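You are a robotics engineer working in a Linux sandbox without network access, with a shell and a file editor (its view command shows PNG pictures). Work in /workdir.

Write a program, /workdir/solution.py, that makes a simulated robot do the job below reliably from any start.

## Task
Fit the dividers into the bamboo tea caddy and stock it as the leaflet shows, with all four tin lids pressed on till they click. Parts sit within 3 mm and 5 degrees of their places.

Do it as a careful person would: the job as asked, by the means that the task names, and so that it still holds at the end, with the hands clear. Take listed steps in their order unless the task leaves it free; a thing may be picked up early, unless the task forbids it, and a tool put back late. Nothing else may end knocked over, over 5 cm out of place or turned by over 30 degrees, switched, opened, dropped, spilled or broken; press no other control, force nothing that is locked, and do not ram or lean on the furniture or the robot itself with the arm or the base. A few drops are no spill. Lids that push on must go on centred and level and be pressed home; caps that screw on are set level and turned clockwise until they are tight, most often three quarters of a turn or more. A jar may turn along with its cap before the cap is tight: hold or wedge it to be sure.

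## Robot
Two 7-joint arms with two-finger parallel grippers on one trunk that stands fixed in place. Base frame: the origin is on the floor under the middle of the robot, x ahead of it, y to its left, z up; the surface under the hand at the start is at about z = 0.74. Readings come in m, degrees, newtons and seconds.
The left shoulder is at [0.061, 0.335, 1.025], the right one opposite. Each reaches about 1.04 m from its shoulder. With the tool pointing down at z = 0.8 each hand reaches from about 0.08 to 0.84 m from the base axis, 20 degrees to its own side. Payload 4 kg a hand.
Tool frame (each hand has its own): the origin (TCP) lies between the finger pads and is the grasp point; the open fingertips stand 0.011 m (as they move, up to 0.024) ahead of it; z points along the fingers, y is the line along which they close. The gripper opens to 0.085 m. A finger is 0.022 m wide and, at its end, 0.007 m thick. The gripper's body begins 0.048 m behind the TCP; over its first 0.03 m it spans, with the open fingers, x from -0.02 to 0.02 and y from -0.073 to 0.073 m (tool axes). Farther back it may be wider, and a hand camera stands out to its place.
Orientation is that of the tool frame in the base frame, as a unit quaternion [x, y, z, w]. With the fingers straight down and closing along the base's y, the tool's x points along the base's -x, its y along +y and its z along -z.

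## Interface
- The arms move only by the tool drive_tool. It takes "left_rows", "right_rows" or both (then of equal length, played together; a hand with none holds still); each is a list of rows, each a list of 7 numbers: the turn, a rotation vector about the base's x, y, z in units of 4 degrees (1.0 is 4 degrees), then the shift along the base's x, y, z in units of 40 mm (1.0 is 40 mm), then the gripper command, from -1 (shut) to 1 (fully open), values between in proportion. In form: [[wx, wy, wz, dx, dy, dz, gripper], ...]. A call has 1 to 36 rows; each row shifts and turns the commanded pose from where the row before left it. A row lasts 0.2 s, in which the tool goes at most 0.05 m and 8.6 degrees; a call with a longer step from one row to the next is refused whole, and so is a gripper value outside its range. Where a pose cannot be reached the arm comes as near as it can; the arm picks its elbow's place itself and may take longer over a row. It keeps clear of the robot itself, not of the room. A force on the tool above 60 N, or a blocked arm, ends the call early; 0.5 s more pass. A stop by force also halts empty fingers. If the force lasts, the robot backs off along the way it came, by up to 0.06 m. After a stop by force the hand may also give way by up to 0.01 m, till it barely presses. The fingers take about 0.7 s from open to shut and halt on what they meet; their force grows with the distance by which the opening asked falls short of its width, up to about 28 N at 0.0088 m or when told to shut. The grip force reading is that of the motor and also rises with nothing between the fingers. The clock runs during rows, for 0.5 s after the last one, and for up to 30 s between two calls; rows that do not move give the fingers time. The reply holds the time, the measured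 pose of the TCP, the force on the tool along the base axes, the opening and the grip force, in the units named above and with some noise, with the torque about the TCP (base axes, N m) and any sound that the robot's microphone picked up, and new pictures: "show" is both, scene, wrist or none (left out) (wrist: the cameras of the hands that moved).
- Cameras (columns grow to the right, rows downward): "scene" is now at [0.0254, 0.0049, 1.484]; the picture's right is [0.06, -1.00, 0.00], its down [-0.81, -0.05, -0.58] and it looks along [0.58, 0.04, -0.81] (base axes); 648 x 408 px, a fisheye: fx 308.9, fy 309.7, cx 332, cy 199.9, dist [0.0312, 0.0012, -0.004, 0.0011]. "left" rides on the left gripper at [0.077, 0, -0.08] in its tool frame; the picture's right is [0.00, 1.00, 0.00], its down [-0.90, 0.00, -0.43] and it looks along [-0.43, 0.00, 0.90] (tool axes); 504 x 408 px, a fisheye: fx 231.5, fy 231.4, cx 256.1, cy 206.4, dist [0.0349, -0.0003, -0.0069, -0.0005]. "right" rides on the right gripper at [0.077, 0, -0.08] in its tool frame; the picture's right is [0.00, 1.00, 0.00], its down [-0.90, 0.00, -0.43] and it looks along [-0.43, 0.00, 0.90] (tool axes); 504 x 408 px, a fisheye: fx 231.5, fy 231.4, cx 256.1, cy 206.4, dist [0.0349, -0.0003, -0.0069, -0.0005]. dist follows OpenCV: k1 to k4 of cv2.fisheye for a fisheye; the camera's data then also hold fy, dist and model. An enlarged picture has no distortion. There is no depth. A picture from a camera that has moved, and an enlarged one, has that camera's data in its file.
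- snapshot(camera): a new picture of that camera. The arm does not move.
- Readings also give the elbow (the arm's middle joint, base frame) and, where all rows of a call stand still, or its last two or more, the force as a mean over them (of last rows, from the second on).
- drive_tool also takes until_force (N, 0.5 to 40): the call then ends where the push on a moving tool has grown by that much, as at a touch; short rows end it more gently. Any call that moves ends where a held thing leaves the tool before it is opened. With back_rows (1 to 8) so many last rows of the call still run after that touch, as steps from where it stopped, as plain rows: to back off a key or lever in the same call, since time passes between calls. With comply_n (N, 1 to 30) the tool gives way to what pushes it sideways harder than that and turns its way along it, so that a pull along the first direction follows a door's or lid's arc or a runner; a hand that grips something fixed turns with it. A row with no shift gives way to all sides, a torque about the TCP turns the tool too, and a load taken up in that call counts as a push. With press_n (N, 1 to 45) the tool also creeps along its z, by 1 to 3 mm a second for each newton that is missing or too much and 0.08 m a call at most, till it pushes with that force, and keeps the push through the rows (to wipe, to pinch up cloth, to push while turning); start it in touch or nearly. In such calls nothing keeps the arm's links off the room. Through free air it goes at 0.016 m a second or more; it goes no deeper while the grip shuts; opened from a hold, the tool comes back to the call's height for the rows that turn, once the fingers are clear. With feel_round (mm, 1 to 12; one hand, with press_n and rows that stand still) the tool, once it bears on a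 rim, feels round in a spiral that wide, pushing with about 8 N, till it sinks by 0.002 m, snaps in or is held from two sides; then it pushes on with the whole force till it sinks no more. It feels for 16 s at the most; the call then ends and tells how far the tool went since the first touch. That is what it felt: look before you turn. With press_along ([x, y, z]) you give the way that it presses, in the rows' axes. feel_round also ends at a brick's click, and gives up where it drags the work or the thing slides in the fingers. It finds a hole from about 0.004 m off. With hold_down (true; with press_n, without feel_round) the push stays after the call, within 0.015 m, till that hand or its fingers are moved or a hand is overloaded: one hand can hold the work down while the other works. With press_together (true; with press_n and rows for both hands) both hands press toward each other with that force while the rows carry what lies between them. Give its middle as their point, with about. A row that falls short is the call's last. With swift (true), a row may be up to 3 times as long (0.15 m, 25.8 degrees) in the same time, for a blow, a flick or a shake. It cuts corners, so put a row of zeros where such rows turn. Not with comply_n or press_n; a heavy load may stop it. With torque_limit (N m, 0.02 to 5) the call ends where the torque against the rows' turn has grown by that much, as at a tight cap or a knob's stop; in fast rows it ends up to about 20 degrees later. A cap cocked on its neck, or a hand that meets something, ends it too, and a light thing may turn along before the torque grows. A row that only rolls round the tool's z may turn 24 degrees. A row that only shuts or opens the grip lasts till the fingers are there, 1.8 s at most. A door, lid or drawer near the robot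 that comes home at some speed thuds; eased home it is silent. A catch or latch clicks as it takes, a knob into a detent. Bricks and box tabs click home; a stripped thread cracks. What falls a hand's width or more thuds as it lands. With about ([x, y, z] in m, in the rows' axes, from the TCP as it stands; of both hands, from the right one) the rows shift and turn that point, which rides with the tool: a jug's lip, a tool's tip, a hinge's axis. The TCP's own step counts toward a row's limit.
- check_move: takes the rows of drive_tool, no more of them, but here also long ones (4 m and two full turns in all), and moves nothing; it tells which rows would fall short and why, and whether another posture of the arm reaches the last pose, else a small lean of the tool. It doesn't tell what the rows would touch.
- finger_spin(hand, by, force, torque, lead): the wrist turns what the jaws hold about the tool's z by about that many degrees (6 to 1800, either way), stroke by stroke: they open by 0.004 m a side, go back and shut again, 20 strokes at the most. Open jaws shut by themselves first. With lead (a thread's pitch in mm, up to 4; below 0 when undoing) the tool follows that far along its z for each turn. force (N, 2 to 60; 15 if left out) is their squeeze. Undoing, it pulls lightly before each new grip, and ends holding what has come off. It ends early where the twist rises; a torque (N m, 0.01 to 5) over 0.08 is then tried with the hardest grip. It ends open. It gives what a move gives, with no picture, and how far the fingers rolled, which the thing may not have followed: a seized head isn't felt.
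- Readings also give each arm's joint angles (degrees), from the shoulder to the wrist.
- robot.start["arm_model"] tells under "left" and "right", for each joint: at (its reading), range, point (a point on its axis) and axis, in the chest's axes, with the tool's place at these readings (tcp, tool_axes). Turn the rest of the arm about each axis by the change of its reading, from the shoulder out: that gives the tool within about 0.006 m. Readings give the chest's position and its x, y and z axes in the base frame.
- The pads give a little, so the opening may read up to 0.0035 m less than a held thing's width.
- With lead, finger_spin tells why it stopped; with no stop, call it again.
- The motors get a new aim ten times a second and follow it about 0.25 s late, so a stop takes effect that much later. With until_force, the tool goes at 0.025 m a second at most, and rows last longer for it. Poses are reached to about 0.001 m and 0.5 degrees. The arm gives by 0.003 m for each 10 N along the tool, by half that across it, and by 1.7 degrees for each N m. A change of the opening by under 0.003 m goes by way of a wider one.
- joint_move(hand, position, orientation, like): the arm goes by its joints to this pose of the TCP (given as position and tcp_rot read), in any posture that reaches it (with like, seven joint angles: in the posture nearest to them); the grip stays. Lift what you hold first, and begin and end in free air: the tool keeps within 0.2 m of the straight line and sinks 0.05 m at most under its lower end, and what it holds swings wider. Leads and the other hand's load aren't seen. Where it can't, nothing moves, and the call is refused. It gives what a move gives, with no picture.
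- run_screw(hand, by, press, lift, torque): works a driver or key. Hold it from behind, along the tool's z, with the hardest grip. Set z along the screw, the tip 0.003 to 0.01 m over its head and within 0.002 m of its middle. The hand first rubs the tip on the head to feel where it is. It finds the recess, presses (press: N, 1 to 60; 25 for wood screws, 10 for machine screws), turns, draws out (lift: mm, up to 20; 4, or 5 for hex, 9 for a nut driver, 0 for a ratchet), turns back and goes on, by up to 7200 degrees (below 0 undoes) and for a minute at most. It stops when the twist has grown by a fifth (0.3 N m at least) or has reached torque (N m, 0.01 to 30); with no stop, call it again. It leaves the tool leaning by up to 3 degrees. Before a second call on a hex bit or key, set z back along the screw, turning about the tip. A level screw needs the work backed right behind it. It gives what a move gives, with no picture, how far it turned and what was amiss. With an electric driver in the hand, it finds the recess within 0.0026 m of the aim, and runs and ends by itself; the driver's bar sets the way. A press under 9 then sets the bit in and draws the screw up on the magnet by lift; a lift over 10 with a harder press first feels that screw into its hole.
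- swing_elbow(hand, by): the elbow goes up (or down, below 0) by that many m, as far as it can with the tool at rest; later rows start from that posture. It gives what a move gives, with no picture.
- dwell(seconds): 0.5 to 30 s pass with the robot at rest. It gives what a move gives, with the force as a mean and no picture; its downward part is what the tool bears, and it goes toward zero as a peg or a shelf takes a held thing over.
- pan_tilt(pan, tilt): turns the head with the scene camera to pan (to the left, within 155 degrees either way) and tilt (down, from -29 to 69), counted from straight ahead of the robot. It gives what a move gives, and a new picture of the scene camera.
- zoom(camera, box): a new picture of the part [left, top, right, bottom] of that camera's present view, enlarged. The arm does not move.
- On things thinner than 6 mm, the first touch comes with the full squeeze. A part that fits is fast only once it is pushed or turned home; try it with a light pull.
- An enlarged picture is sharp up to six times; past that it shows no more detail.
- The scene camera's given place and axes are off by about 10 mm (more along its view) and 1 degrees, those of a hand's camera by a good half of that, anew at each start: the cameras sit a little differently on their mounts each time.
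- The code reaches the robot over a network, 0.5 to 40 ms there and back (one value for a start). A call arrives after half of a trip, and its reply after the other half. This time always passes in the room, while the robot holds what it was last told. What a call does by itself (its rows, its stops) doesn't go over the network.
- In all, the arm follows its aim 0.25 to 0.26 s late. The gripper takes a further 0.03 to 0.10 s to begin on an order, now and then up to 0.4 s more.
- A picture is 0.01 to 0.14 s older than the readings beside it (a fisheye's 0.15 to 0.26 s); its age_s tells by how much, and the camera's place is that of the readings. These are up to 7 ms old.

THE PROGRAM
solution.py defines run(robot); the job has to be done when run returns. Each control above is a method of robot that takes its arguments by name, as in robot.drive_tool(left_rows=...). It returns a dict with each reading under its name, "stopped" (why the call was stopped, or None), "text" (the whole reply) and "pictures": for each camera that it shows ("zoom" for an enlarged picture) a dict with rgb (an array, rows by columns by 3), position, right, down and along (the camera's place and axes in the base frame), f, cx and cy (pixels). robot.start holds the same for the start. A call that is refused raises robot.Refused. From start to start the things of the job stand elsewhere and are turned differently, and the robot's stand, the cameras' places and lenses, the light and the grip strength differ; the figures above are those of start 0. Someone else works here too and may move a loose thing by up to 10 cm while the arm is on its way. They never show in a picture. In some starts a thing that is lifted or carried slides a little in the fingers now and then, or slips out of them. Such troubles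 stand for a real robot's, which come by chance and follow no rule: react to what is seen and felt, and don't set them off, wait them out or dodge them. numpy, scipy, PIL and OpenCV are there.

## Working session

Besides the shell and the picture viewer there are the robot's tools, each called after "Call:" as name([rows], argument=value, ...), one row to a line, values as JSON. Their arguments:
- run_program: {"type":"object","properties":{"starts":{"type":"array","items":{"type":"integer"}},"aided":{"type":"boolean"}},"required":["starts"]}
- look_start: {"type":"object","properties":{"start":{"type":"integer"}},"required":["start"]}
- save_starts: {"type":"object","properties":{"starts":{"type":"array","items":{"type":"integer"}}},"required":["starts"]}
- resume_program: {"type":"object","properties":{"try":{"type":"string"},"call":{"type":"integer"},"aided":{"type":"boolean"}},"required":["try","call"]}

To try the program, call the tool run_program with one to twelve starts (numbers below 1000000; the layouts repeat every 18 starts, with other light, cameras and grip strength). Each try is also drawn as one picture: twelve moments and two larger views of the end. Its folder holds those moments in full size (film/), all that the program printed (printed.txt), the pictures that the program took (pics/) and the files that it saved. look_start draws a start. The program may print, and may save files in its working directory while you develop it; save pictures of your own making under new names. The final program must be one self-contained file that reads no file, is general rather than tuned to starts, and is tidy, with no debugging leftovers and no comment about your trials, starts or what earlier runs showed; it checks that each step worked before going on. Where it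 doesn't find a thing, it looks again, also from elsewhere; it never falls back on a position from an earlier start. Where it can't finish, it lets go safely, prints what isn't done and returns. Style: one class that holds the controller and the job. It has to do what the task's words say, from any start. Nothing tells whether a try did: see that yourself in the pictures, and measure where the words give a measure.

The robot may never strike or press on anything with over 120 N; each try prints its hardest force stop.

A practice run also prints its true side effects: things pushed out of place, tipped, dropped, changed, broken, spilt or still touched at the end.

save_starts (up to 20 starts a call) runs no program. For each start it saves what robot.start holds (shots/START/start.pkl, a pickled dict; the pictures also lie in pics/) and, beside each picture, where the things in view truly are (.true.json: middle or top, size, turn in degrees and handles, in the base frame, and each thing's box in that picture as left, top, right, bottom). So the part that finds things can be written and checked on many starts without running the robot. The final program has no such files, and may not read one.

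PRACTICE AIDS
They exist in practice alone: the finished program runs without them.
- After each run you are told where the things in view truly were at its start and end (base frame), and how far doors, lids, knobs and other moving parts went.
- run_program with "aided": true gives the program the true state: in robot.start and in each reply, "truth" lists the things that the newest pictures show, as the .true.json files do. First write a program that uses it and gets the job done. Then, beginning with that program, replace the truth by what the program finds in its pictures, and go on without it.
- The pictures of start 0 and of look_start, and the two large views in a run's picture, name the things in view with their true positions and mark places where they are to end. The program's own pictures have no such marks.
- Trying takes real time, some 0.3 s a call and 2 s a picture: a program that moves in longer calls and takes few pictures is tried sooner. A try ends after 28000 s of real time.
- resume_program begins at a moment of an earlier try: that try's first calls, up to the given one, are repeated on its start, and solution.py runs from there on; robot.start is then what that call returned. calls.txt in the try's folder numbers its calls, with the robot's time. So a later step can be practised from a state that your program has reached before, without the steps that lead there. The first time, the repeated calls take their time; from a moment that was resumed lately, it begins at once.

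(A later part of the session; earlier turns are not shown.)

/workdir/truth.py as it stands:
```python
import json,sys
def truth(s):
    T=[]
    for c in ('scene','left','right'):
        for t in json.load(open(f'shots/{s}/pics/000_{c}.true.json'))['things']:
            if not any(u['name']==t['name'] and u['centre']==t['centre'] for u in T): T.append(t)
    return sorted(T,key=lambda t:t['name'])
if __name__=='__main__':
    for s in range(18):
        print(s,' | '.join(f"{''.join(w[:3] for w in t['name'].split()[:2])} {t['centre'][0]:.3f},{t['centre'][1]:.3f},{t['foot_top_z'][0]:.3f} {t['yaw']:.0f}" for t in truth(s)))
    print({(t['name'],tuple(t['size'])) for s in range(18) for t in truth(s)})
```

```bash
cd /workdir; ls -R runs/002_start0; cat runs/002_start0/printed.txt | cut -c1-1500 | head -30; cat runs/002_start0/calls.txt
```

```text
runs/002_start0:
calls.txt
film
film.png
pics
printed.txt
solution.py

runs/002_start0/film:
00_0s.png
01_0s.png
02_6s.png
03_6s.png
04_6s.png
05_6s.png
06_8s.png
07_8s.png
08_8s.png
09_8s.png
10_8s.png
11_8s.png

runs/002_start0/pics:
000_left.json
000_left.png
000_right.json
000_right.png
000_scene.json
000_scene.png
004_scene.json
004_scene.png
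005_zoom.json
005_zoom.png
006_zoom.json
006_zoom.png
007_zoom.json
007_zoom.png
008_zoom.json
008_zoom.png
009_zoom.json
009_zoom.png
010_zoom.json
010_zoom.png
011_zoom.json
011_zoom.png
012_zoom.json
012_zoom.png
013_zoom.json
013_zoom.png
[{'name': 'bamboo tea caddy', 'centre': [0.618, 0.154, 0.762], 'size': [0.348, 0.153, 0.044], 'yaw': -91.0, 'tilt': 0, 'foot_top_z': [0.74, 0.784]}, {'name': 'long divider', 'centre': [0.585, 0.583, 0.766], 'size': [0.278, 0.005, 0.044], 'yaw': -2.0, 'tilt': 0, 'foot_top_z': [0.744, 0.788]}, {'name': 'short divider', 'centre': [0.584, 0.545, 0.766], 'size': [0.005, 0.14, 0.044], 'yaw': -92.0, 'tilt': 0, 'foot_top_z': [0.744, 0.788]}, {'name': 'short divider', 'centre': [0.583, 0.507, 0.766], 'size': [0.005, 0.14, 0.044], 'yaw': -92.0, 'tilt': 0, 'foot_top_z': [0.744, 0.788]}, {'name': 'short divider', 'centre': [0.582, 0.469, 0.766], 'size': [0.005, 0.14, 0.044], 'yaw': -92.0, 'tilt': 0, 'foot_top_z': [0.744, 0.788]}, {'name': 'black coffee tin', 'centre': [0.479, -0.345, 0.771], 'size': [0.057, 0.057, 0.062], 'yaw': -95.0, 'tilt': 0, 'foot_top_z': [0.74, 0.802]}, {'name': 'blue sugar tin', 'centre': [0.674, -0.366, 0.771], 'size': [0.057, 0.057, 0.062], 'yaw': 121.0, 'tilt': 0, 'foot_top_z': [0.74, 0.802]}, {'name': 'orange cocoa tin', 'centre': [0.557, -0.135, 0.775], 'size': [0.057, 0.057, 0.062], 'yaw': 39.0, 'tilt': 0, 'foot_top_z': [0.744, 0.806]}, {'name': 'pink whitener tin', 'centre': [0.432, 0.024, 0.771], 'size': [0.057, 0.057, 0.062], 'yaw': -126.0, 'tilt': 0, 'foot_top_z': [0.74, 0.802]}, {'name': 'red tea packet', 'centre': [0.81, -0.117, 0.797], 'size': [0.056, 0.056, 0.115], 'yaw': 1.0, 'tilt': 0, 'foot_top_z': [0.74, 0.855]}, {'name': 'green tea packet', 'cen
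time_s: 6.4
left_position: [0.3002, 0.6002, 1.1]
left_tcp_rot: [-0.001, 1.0, 0.0, 0.0]
left_force: [0.0, -0.3, 0.0]
left_moment: [0.03, 0.0, -0.01]
left_finger_gap: 0.085
left_gripper_force: 0.0
left_joint angles: [-14.8, 7.0, 39.1, 90.4, -4.5, 84.2, -125.9]
left_elbow: [0.1122, 0.3508, 1.442]
right_position: [0.3501, -0.4998, 1.0999]
right_tcp_rot: [0.001, 1.0, 0.002, -0.001]
right_force: [-0.2, 0.3, 0.2]
right_moment: [-0.02, 0.04, 0.02]
right_finger_gap: 0.0853
right_gripper_force: 0.0
right_joint angles: [94.6, -49.9, 59.7, 94.5, 44.3, 109.5, 151.1]
right_elbow: [0.0951, -0.647, 1.3031]
chest position: [0.0, 0.0, 1.0247]
chest axes: [[1.0, 0.0, 0.0], [0.0, 1.0, 0.0], [0.0, 0.0, 1.0]]
head pan, tilt: [3.4, 54.3]
3.82 times; it has an f, cx and cy of its own {'position': array([0.0344, 0.0158, 1.4979]), 'right': array([ 0.1724, -0.985 ,  0.    ]), 'down': array([-0.6982, -0.1222, -0.7054]), 'along': array([ 0.6949,  0.1216, -0.7088]), 'f': 1181.1, 'cx': 307.0, 'cy': 543.3, 'age_s': 0.229, 'rgb': (648, 648, 3)}
6.88 times; it has an f, cx and cy of its own {'position': array([0.0344, 0.0158, 1.4979]), 'right': array([ 0.1724, -0.985 ,  0.    ]), 'down': array([-0.6981, -0.1222, -0.7055]), 'along': array([ 0.6949,  0.1216, -0.7088]), 'f': 2126.7, 'cx': 505.3, 'cy': 832.2, 'age_s': 0.246, 'rgb': (648, 648, 3)}
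7.01 times; it has an f, cx and cy of its own {'position': array([0.0344, 0.0158, 1.4979]), 'right': array([ 0.1724, -0.985 ,  0.    ]), 'down': array([-0.6981, -0.1222, -0.7055]), 'along': array([ 0.6949,  0.1216, -0.7087]), 'f': 2164.8, 'cx': 491.2, 'cy': 635.3, 'age_s': 0.22, 'rgb': (648, 648, 3)}
6.86 times; it has an f, cx and cy of its own {'position': array([0.0344, 0.0158, 1.4979]), 'right': array([ 0.1724, -0.985 ,  0.    ]), 'down': array([-0.6981, -0.1222, -0.7055]), 'along': array([ 0.6949,  0.1216, -0.7087]), 'f': 2120.4, 'cx': 70.9, 'cy': 791.8, 'age_s': 0.213, 'rgb': (648, 648, 3)}
6.98 times; it has an f, cx and cy of its own {'position': array([0.0344, 0.0158, 1.4979]), 'right': array([ 0.1724, -0.985 ,  0.    ]), 'down': array([-0.6981, -0.1222, -0.7055]), 'along': array([ 0.6949,  0.1216, -0.7087]), 'f': 2155.1, 'cx': 92.2, 'cy': 591.5, 'age_s': 0.23, 'rgb': (648, 648, 3)}
4.16 times; it has an f, cx and cy of its own {'position': array([0.0344, 0.0158, 1.4979]), 'right': array([ 0.1724, -0.985 ,  0.    ]), 'down': array([-0.6981, -0.1222, -0.7055]), 'along': array([ 0.6949,  0.1216, -0.7087]), 'f': 1283.5, 'cx': 377.8, 'cy': 188.5, 'age_s': 0.213, 'rgb': (648, 648, 3)}
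4.50 times; it has an f, cx and cy of its own {'position': array([0.0344, 0.0158, 1.4979]), 'right': array([ 0.1724, -0.985 ,  0.    ]), 'down': array([-0.6981, -0.1222, -0.7055]), 'along': array([ 0.6949,  0.1216, -0.7087]), 'f': 1389.3, 'cx': 935.2, 'cy': 205.6, 'age_s': 0.23, 'rgb': (648, 648, 3)}
6.83 times; it has an f, cx and cy of its own {'position': array([0.0344, 0.0158, 1.4979]), 'right': array([ 0.1724, -0.985 ,  0.    ]), 'down': array([-0.6981, -0.1222, -0.7055]), 'along': array([ 0.6949,  0.1216, -0.7087]), 'f': 2111.2, 'cx': 287.5, 'cy': -303.9, 'age_s': 0.237, 'rgb': (648, 648, 3)}
2.87 times; it has an f, cx and cy of its own {'position': array([0.0344, 0.0158, 1.4979]), 'right': array([ 0.1724, -0.985 ,  0.    ]), 'down': array([-0.6981, -0.1222, -0.7055]), 'along': array([ 0.6949,  0.1216, -0.7087]), 'f': 887.6, 'cx': -80.7, 'cy': 141.4, 'age_s': 0.221, 'rgb': (648, 648, 3)}
1 3.8 s joint_move
2 6.4 s joint_move
3 7.5 s pan_tilt
4 7.6 s zoom
5 7.6 s zoom
6 7.7 s zoom
7 7.7 s zoom
8 7.8 s zoom
9 7.8 s zoom
10 7.9 s zoom
11 7.9 s zoom
12 8.0 s zoom
```

View /workdir/runs/002_start0/film.png

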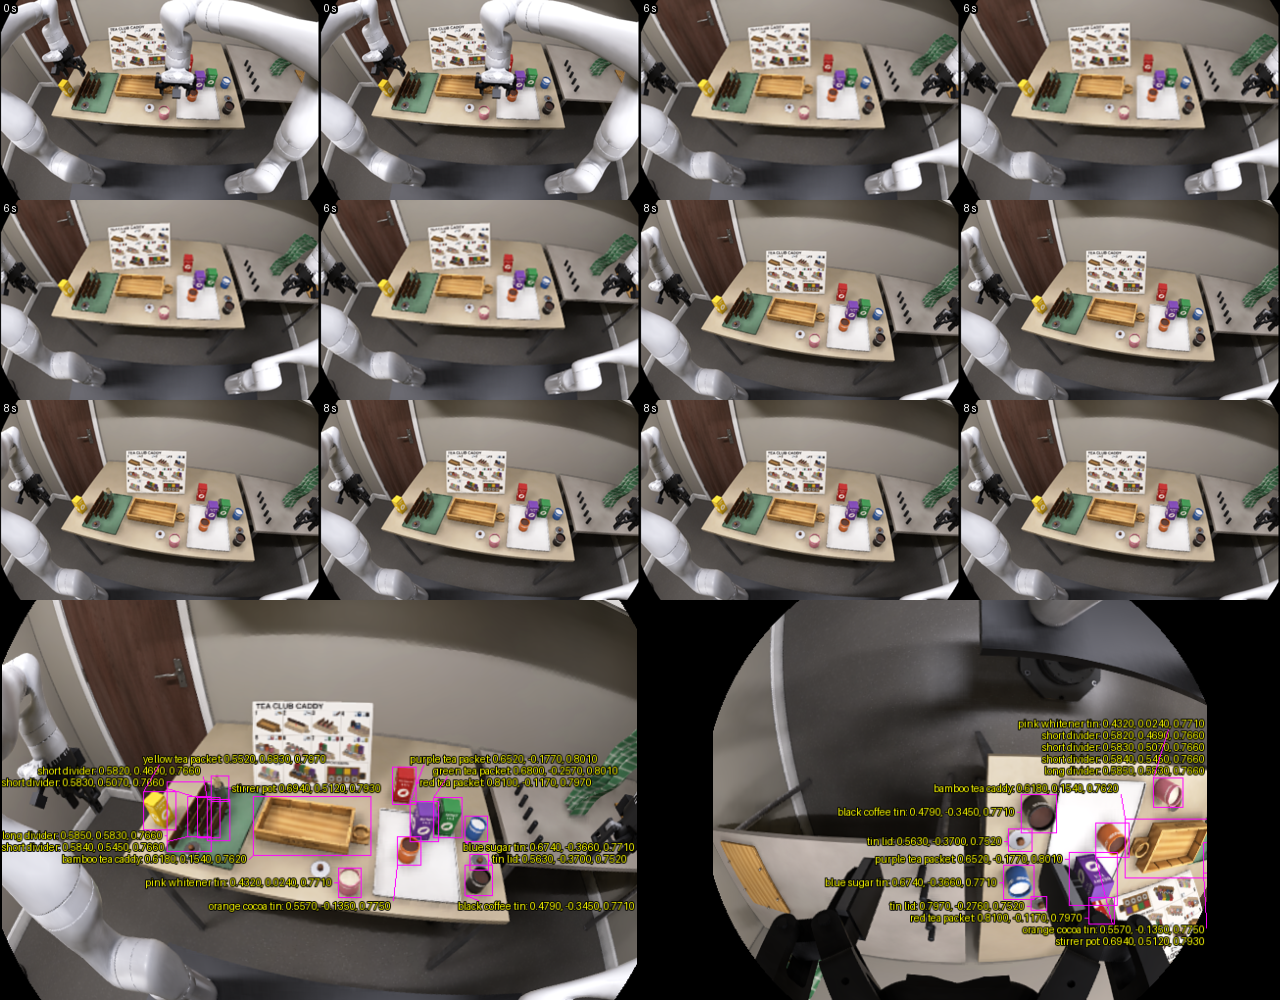

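```bash
cd /workdir; cat > mont.py <<'E'
import sys,numpy as np
from PIL import Image, ImageDraw
def mont(files,out,cols=2,scale=1.0):
    ims=[Image.open(f).convert('RGB') for f in files]
    if scale!=1: ims=[i.resize((int(i.width*scale),int(i.height*scale)),Image.LANCZOS) for i in ims]
    w=max(i.width for i in ims);h=max(i.height for i in ims)
    rows=(len(ims)+cols-1)//cols
    M=Image.new('RGB',(w*cols,h*rows))
    for k,i in enumerate(ims):
        ImageDraw.Draw(i).text((3,3),files[k].split('/')[-1],fill=(255,255,0))
        M.paste(i,(w*(k%cols),h*(k//cols)))
    M.save(out)
if __name__=='__main__':
    mont(sys.argv[4:],sys.argv[1],int(sys.argv[2]),float(sys.argv[3]))
E
P=runs/002_start0/pics; python3 mont.py tmp/a.png 2 1.3 $P/006_zoom.png $P/008_zoom.png $P/007_zoom.png $P/009_zoom.png;  python3 mont.py tmp/b.png 2 1.2 $P/010_zoom.png $P/011_zoom.png $P/012_zoom.png $P/013_zoom.png
```

```text
(no output)
```

View /workdir/tmp/a.png

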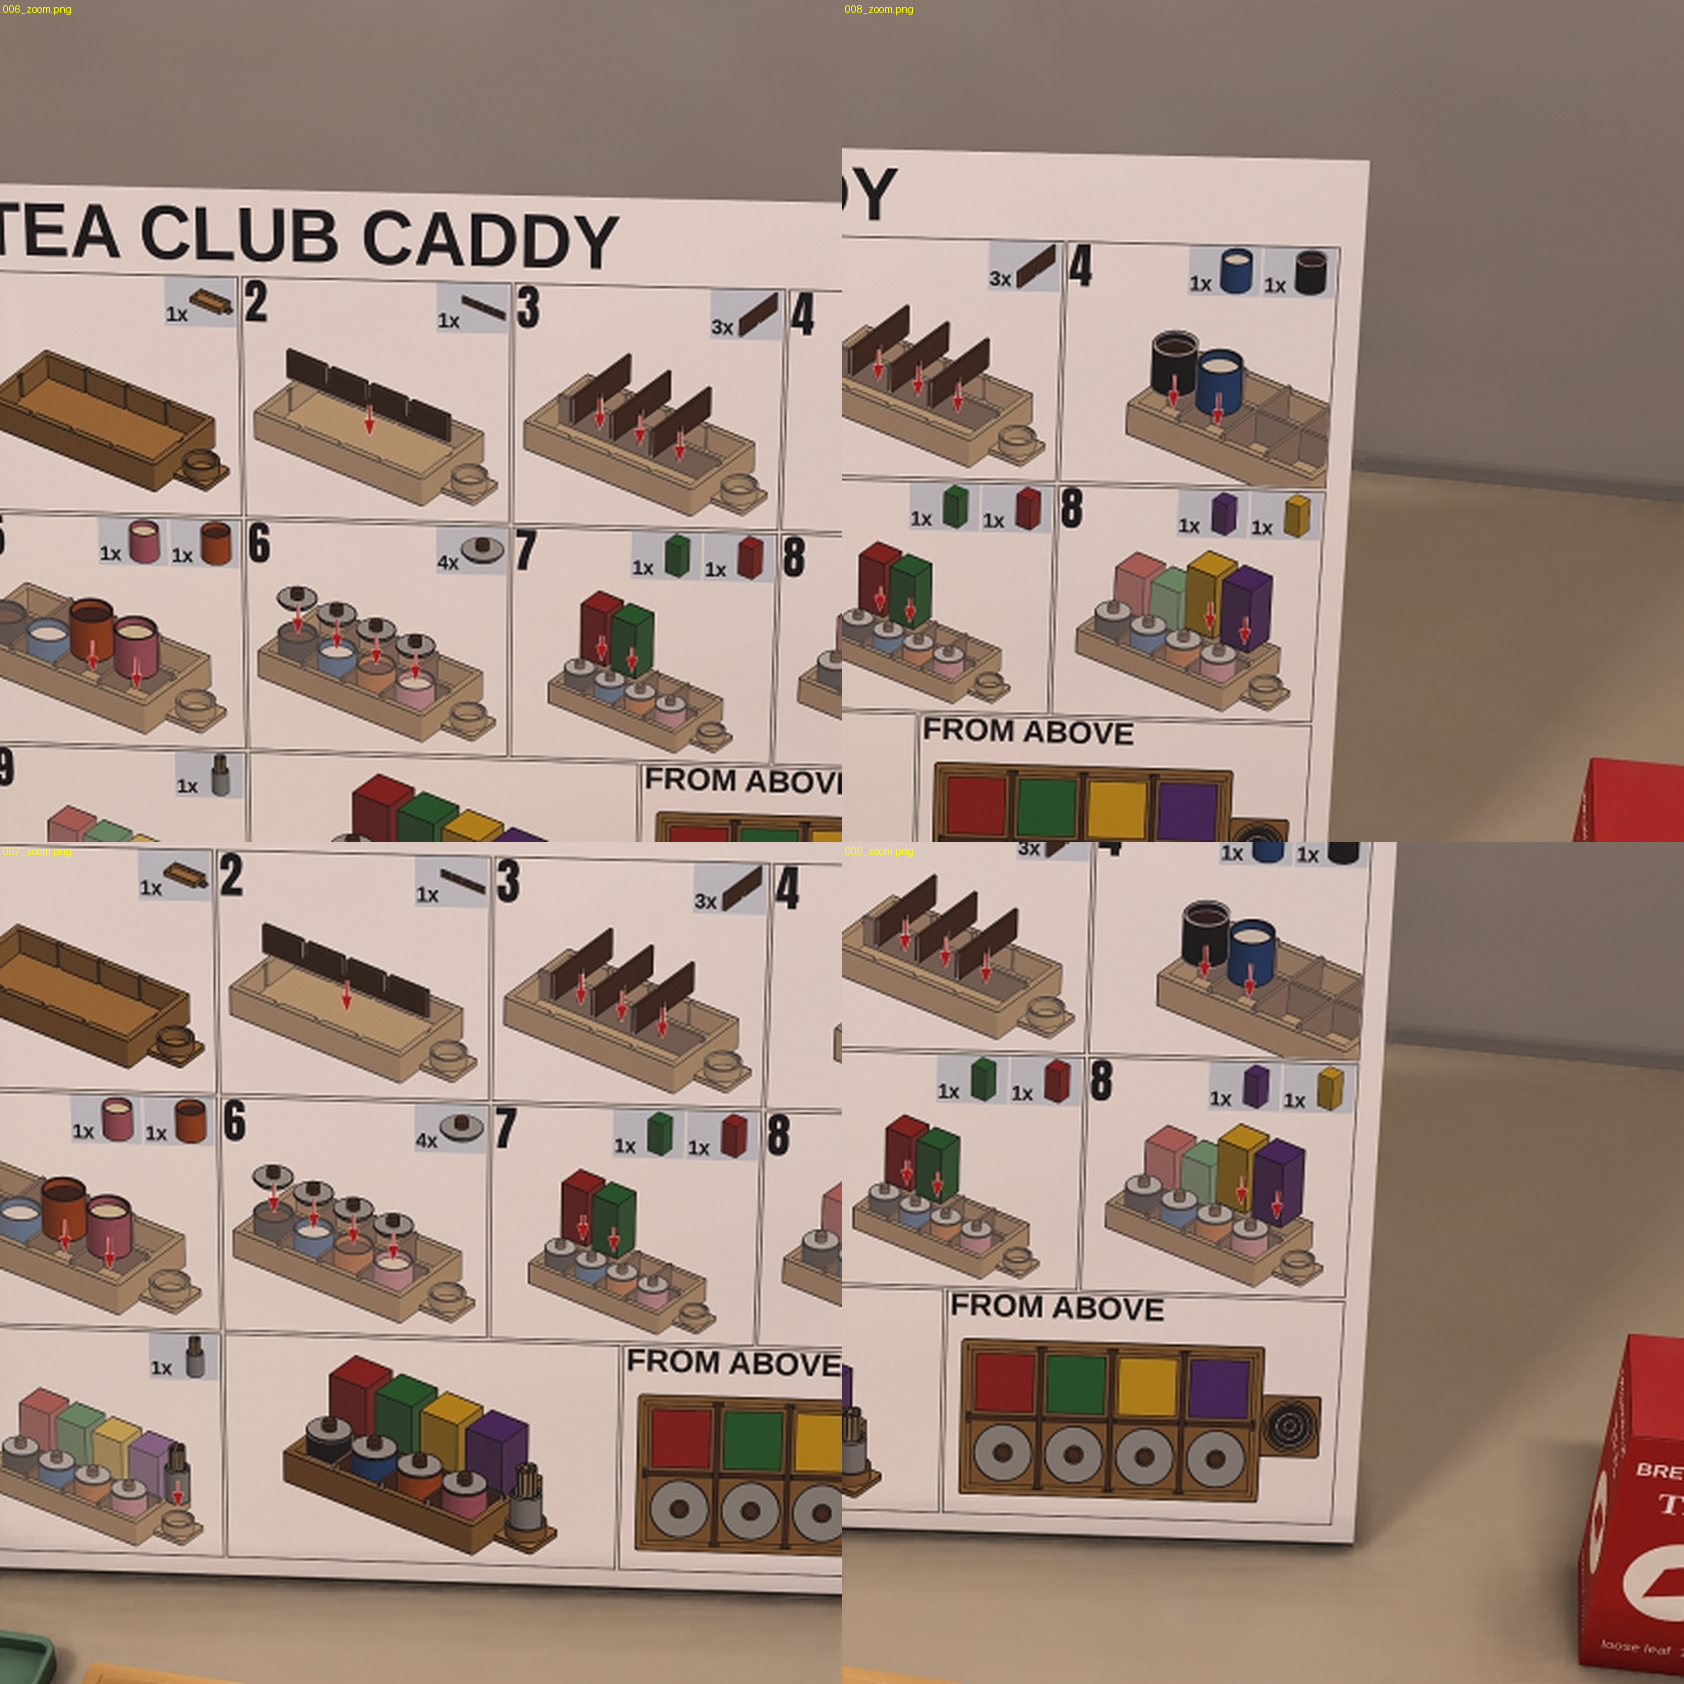

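View /workdir/tmp/b.png

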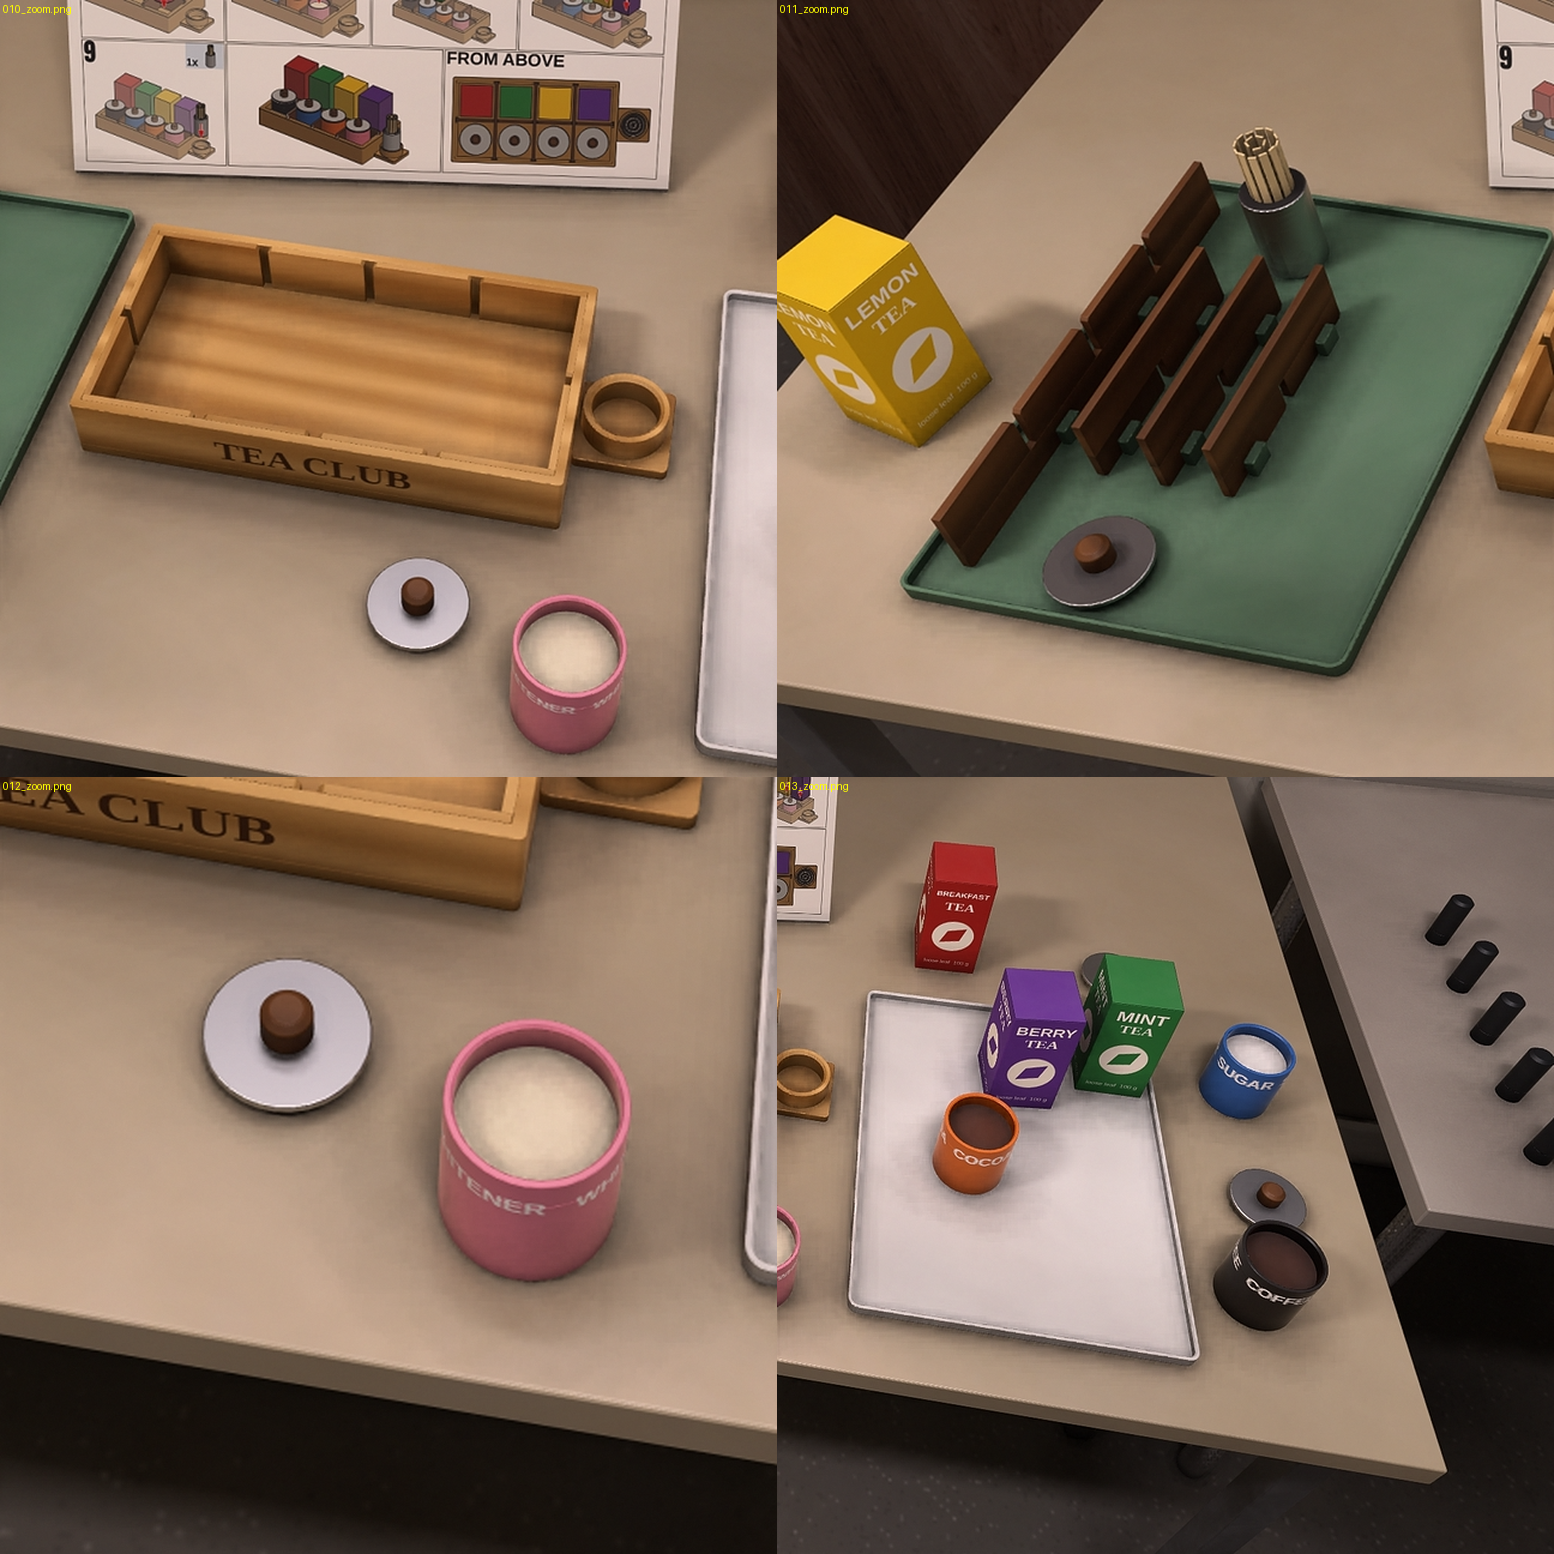

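```bash
cd /workdir
cat > solution.py <<'E'
import numpy as np, pickle, os, sys
from scipy.spatial.transform import Rotation as Rot
LOG=[]
class X:
    def __init__(s,robot):
        s.r=robot; s.last=robot.start; s.grip={'left':1,'right':1}
    def pose(s,h): return np.array(s.last[h+'_position']),Rot.from_quat(s.last[h+'_tcp_rot']).as_matrix()
    def move(s,h,p,R,grip=None,**k):
        if grip is not None: s.grip[h]=grip
        p0,R0=s.pose(h); w=Rot.from_matrix(R@R0.T).as_rotvec(degrees=True); d=np.array(p)-p0
        n=int(max(1,np.ceil(np.linalg.norm(d)/0.04),np.ceil(np.linalg.norm(w)/7)))
        rows=[list(w/n/4)+list(d/n/0.04)+[s.grip[h]]]*n
        s.last=s.r.drive_tool(**{h+'_rows':rows},**k)
        p1,R1=s.pose(h)
        print(h,'err mm',np.round((p1-p)*1e3,1),'deg',np.round(Rot.from_matrix(R1@R.T).as_rotvec(degrees=True),2),s.last[h+'_joint angles'],s.last['stopped'])
    def zoom(s,h,X,rad,tag):
        p,R=s.pose(h); c=p+R@[0.077,0,-0.08]; A=R@np.array([[0,1,0],[-.902,0,-.431],[-.431,0,.902]]).T
        P=s.r.start['pictures'][h]; v=A.T@(np.array(X)-c); n=np.hypot(v[0],v[1]); th=np.arctan2(n,v[2]); k=P['dist']
        td=th*(1+k[0]*th**2+k[1]*th**4+k[2]*th**6+k[3]*th**8)
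        u,w=P['cx']+P['f']*td*v[0]/n,P['cy']+P['fy']*td*v[1]/n; b=P['f']*np.arctan(rad/np.linalg.norm(v))
        try: r=s.r.zoom(camera=h,box=[int(max(0,u-b)),int(max(0,w-b)),int(min(504,u+b)),int(min(408,w+b))])
        except s.r.Refused as e: print('refused',e); return
        print(len(LOG),tag,r['text'][-120:],[k for k in r if k!='pictures'][:4]); LOG.append(dict(tag=tag,hand=h,pic=r['pictures']['zoom'],p=p,R=R,reply={k:v for k,v in s.last.items() if k not in('pictures','text')}))
def ori(yaw,pitch=0,roll=0):
    return (Rot.from_euler('z',yaw,degrees=True)*Rot.from_quat([0,1,0,0])*Rot.from_euler('yx',[pitch,roll],degrees=True)).as_matrix()
def run(robot):
    print(os.getcwd(),os.path.exists('/workdir/truth.py'),os.listdir('.'))
    x=X(robot)
    x.move('right',[0.35,-0.45,1.05],ori(0))
    C=np.array([0.618,0.17,0.77])
    def view(h,T,d,R,rad,tag):
        a=R@np.array([-.431,0,.902]); p=np.array(T)-a*d-R@[0.077,0,-0.08]
        x.move(h,p,R); x.zoom(h,T,rad,tag)
    for yaw,pitch,roll in [(0,0,0),(0,25,0),(-45,0,0),(-90,0,0),(-90,20,0),(-135,10,0),(-180,25,0),(-90,0,20),(-45,-15,0),(0,0,-15)]:
        view('left',C,0.29,ori(yaw,pitch,roll),0.2,'caddy')
        if (yaw,pitch,roll) in[(0,25,0),(-90,0,0)]:
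            for T in [(0.62,0.32,0.784),(0.616,0.04,0.784),(0.686,0.18,0.784),(0.55,0.18,0.784),(0.615,0.0,0.76)]: x.zoom('left',T,0.05,'detail')
    print(x.last['text'])
    view('left',[0.584,0.53,0.78],0.27,ori(0,15),0.17,'div')
    view('left',[0.584,0.53,0.78],0.25,ori(-90,0),0.17,'div')
    x.zoom('left',[0.694,0.512,0.8],0.06,'pot')
    x.zoom('left',[0.584,0.53,0.78],0.06,'divdetail')
    x.zoom('left',[0.552,0.683,0.8],0.09,'packet')
    view('left',[0.584,0.53,0.78],0.25,ori(-90,0,0)@Rot.from_euler('y',-20,degrees=True).as_matrix(),0.17,'div')
    x.move('left',[0.45,0.3,1.0],ori(-45))
    for yaw,pitch in[(0,0),(-90,0)]:
        view('left',[0.432,0.06,0.78],0.22,ori(yaw,pitch),0.1,'tinlid')
        x.zoom('left',[0.46,0.11,0.755],0.04,'lid')
    r=robot.check_move(left_rows=[[0,0,0,20,0,0,1],[0,0,-60,-10,0,0,1]]); print(r)
    r=robot.snapshot(camera='left'); print(r['text'])
    for g in (0.3,-0.3,-1):
        x.last=robot.drive_tool(left_rows=[[0,0,0,0,0,0,g]]); print(x.last['time_s'],x.last['left_finger_gap'],x.last['left_gripper_force'])
        p,R=x.pose('left'); x.zoom('left',p+R@[0,0,0.0],0.06,'fingers')
    pickle.dump(LOG,open('log.pkl','wb'))
E
```

```text
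(no output)
```

Call:
run_program(starts=[0])

```text
start 0: the program ran to its end; ended at 49 s after 55 calls; force stops 0; side effects: none; picture: runs/003_start0/film.png
truly, at the start (base frame, m): bamboo tea caddy middle [0.618, 0.154, 0.762], turned -91.0 degrees; long divider middle [0.585, 0.583, 0.766], turned -2.0 degrees; short divider middle [0.584, 0.545, 0.766], turned -92.0 degrees; short divider middle [0.583, 0.507, 0.766], turned -92.0 degrees; short divider middle [0.582, 0.469, 0.766], turned -92.0 degrees; black coffee tin middle [0.479, -0.345, 0.771], turned -95.0 degrees; blue sugar tin middle [0.674, -0.366, 0.771], turned 121.0 degrees; orange cocoa tin middle [0.557, -0.135, 0.775], turned 39.0 degrees; pink whitener tin middle [0.432, 0.024, 0.771], turned -126.0 degrees; red tea packet middle [0.81, -0.117, 0.797], turned 1.0 degrees; green tea packet middle [0.68, -0.257, 0.801], turned -90.0 degrees; yellow tea packet middle [0.552, 0.683, 0.797], turned -14.0 degrees; purple tea packet middle [0.652, -0.177, 0.801], turned -85.0 degrees; stirrer pot middle [0.694, 0.512, 0.793], turned -76.0 degrees; tin lid middle [0.797, -0.276, 0.752], turned -25.0 degrees; tin lid middle [0.563, -0.37, 0.752], turned -179.0 degrees
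truly, at the end (base frame, m): bamboo tea caddy middle [0.618, 0.154, 0.762], turned -91.0 degrees; long divider middle [0.585, 0.583, 0.766], turned -2.0 degrees; short divider middle [0.582, 0.469, 0.766], turned -92.0 degrees; black coffee tin middle [0.479, -0.345, 0.771], turned -95.0 degrees; blue sugar tin middle [0.674, -0.366, 0.771], turned 121.0 degrees; orange cocoa tin middle [0.557, -0.135, 0.775], turned 39.0 degrees; pink whitener tin middle [0.432, 0.024, 0.771], turned -126.0 degrees; red tea packet middle [0.81, -0.117, 0.797], turned 1.0 degrees; green tea packet middle [0.68, -0.257, 0.801], turned -90.0 degrees; purple tea packet middle [0.652, -0.177, 0.801], turned -85.0 degrees; stirrer pot middle [0.694, 0.512, 0.793], turned -76.0 degrees; tin lid middle [0.797, -0.276, 0.752], turned -25.0 degrees; tin lid middle [0.563, -0.37, 0.752], turned -179.0 degrees; tin lid middle [0.459, 0.516, 0.755], turned 53.0 degrees; tin lid middle [0.474, 0.11, 0.752], turned -88.0 degrees; white stock tray middle [0.575, -0.17, 0.745], turned -90.0 degrees
1.41 times; it has an f, cx and cy of its own ['stopped', 'text', '1.41 times; it has an f, cx and cy of its own']
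22 pot 3.84 times; it has an f, cx and cy of its own ['stopped', 'text', '3.84 times; it has an f, cx and cy of its own']
23 divdetail 4.46 times; it has an f, cx and cy of its own ['stopped', 'text', '4.46 times; it has an f, cx and cy of its own']
24 packet 1.79 times; it has an f, cx and cy of its own ['stopped', 'text', '1.79 times; it has an f, cx and cy of its own']
left err mm [ 0.1  1.1 -0.5] deg [0.05 0.25 0.04] [-23.5, 57.6, 37.1, 48.7, -43.4, 97.0, -39.2] None
25 div 1.42 times; it has an f, cx and cy of its own ['stopped', 'text', '1.42 times; it has an f, cx and cy of its own']
left err mm [-0.1  0.6  1.2] deg [-0.03 -0.36 -0.03] [52.7, 22.1, 67.2, 100.8, -21.6, 71.2, -115.0] None
left err mm [ 0.1 -2.  -1.8] deg [0.23 0.   0.46] [81.2, 47.4, 76.3, 101.0, -48.4, 72.5, -172.7] None
26 tinlid 2.24 times; it has an f, cx and cy of its own ['stopped', 'text', '2.24 times; it has an f, cx and cy of its own']
27 lid 6.70 times; it has an f, cx and cy of its own ['stopped', 'text', '6.70 times; it has an f, cx and cy of its own']
left err mm [ 1.4  0.9 -0.5] deg [-0.    0.32 -0.49] [67.8, 36.0, 53.2, 99.7, -32.5, 61.4, -92.8] None
28 tinlid 2.26 times; it has an f, cx and cy of its own ['stopped', 'text', '2.26 times; it has an f, cx and cy of its own']
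29 lid 5.64 times; it has an f, cx and cy of its own ['stopped', 'text', '5.64 times; it has an f, cx and cy of its own']
{'stopped': None, 'text': 'left hand would fall short: row 1, 2 (row 1: joint 4 at its end (1 is at the shoulder); short by 0.507 m and 0.0 degrees; no clear posture reaches the last pose from here; it does with the tool turned by [-8.0, -29.0, 0.0] degrees about the base axes)', 'left hand would fall short': 'row 1, 2 (row 1: joint 4 at its end (1 is at the shoulder); short by 0.507 m and 0.0 degrees; no clear posture reaches the last pose from here; it does with the tool turned by [-8.0, -29.0, 0.0] degrees about the base axes)', 'pictures': {}}
taken
46.8 0.055 0.0
30 fingers 1.56 times; it has an f, cx and cy of its own ['stopped', 'text', '1.56 times; it has an f, cx and cy of its own']
47.8 0.0304 0.1
31 fingers 1.56 times; it has an f, cx and cy of its own ['stopped', 'text', '1.56 times; it has an f, cx and cy of its own']
48.8 0.0 20.6
32 fingers 1.56 times; it has an f, cx and cy of its own ['stopped', 'text', '1.56 times; it has an f, cx and cy of its own']
```

```bash
cd /workdir; R=runs/003_start0; ls $R; grep -v "times; it" $R/printed.txt | head -42 | cut -c1-200; ls $R/pics/*.png | xargs -n1 basename | tr '\n' ' '; python3 mont.py tmp/a.png 4 0.9 $(ls $R/pics/*zoom.png | head -16)
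```

```text
calls.txt
film
film.png
log.pkl
pics
printed.txt
solution.py
/workdir/runs/003_start0 True ['.link', 'solution.py', 'printed.txt', 'pics']
right err mm [-0.1 -1.   1.5] deg [ 0.34 -0.11  0.11] [-82.2, 44.7, -111.0, 102.6, 41.1, 95.0, 148.4] None
left err mm [ 0.7  2.2 -0.5] deg [0.   0.   0.11] [41.8, 39.9, 46.1, 76.9, -28.6, 75.0, -175.3] None
left err mm [-29.1  -0.6  -0.7] deg [ 0.11 -8.56 -0.02] [29.0, 65.2, 72.1, 33.9, -60.4, 117.6, -175.8] None
left err mm [-0.4 -1.3 -0.5] deg [-0.41 -0.08 -0.39] [48.1, 52.2, 76.3, 76.4, -50.6, 87.9, -111.7] None
left err mm [1.4 1.4 0.2] deg [0.24 0.08 0.16] [39.8, 51.2, 66.0, 68.0, -45.2, 86.6, -72.0] None
left err mm [-1.  -0.3  0.3] deg [ 0.28 -0.24 -0.04] [50.4, 60.0, 71.3, 53.5, -35.0, 93.9, -89.1] None
left err mm [ 0.3 -1.  -0.5] deg [-0.12  0.13  0.21] [46.9, 48.1, 60.0, 69.6, -34.3, 75.6, -38.4] None
left err mm [-0.8  1.3 -0.5] deg [-0.06  0.04 -0.25] [56.9, 29.0, 51.3, 102.7, -28.8, 35.9, 6.3] None
left err mm [-13.3  -6.5   2.8] deg [  0.5   -4.86 -12.62] [14.1, 68.4, 31.4, 10.4, -27.4, 117.8, -85.4] None
left err mm [-0.3  0.5  0.4] deg [ 0.12 -0.22  0.18] [34.0, 28.4, 42.6, 100.5, -38.4, 53.3, -109.5] None
left err mm [ 1.  -0.7  0. ] deg [ 0.06 -0.14  0.21] [58.9, 59.1, 77.6, 65.6, -41.9, 91.4, -175.7] None
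time_s: 29.2
left_position: [0.571, 0.1223, 0.9454]
left_tcp_rot: [-0.002, 0.991, 0.131, 0.001]
left_force: [-0.2, 0.9, 0.1]
left_moment: [0.02, 0.04, 0.03]
left_finger_gap: 0.085
left_gripper_force: 0.0
left_joint angles: [58.9, 59.1, 77.6, 65.6, -41.9, 91.4, -175.7]
left_elbow: [0.255, 0.0191, 1.2376]
right_position: [0.3497, -0.4512, 1.0514]
right_tcp_rot: [0.0, 1.0, 0.0, 0.0]
right_force: [-0.3, 0.4, 0.0]
right_moment: [-0.01, 0.0, 0.02]
right_finger_gap: 0.0853
right_gripper_force: 0.0
right_joint angles: [-82.0, 44.5, -110.9, 102.6, 41.1, 95.1, 148.3]
right_elbow: [0.0891, -0.6215, 1.3293]
left joints allow a turn about the tool's z of: [360.0, 0.0]
chest position: [0.0, 0.0, 1.0247]
chest axes: [[1.0, -0.0001, 0.0], [0.0001, 1.0, 0.0], [0.0, 0.0, 1.0]]
head pan, tilt: [3.4, 54.3]
left err mm [-0.6  0.2  1.6] deg [-0.53  0.29 -0.51] [1.0, 59.8, 64.3, 46.8, -41.4, 105.9, -137.5] None
left err mm [ 0.3  0.5 -1. ] deg [ 0.   -0.32  0.16] [-1.2, 46.6, 47.3, 70.3, -33.5, 76.3, -43.7] None
left err mm [ 0.1  1.1 -0.5] deg [0.05 0.25 0.04] [-23.5, 57.6, 37.1, 48.7, -43.4, 97.0, -39.2] None
left err mm [-0.1  0.6  1.2] deg [-0.03 -0.36 -0.03] [52.7, 22.1, 67.2, 100.8, -21.6, 71.2, -115.0] None
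left err mm [ 0.1 -2.  -1.8] deg [0.23 0.   0.46] [81.2, 47.4, 76.3, 101.0, -48.4, 72.5, -172.7] None
left err mm [ 1.4  0.9 -0.5] deg [-0.    0.32 -0.49] [67.8, 36.0, 53.2, 99.7, -32.5, 61.4, -92.8] None
{'stopped': None, 'text': 'left hand would fall short: row 1, 2 (row 1: joint 4 at its end (1 is at the shoulder); short by 0.507 m and 0.0 degrees; no clear posture reaches the last pose from here; i
taken
46.8 0.055 0.0
000_left.png 000_right.png 000_scene.png 004_zoom.png 007_zoom.png 008_zoom.png 009_zoom.png 010_zoom.png 011_zoom.png 012_zoom.png 014_zoom.png 016_zoom.png 017_zoom.png 018_zoom.png 019_zoom.png 020_zoom.png 021_zoom.png 024_zoom.png 026_zoom.png 028_zoom.png 031_zoom.png 033_zoom.png 036_zoom.png 038_zoom.png 041_zoom.png 042_zoom.png 043_zoom.png 044_zoom.png 046_zoom.png 050_zoom.png 051_zoom.png 053_zoom.png 054_zoom.png 056_left.png 058_zoom.png 061_zoom.png 063_zoom.png 
```

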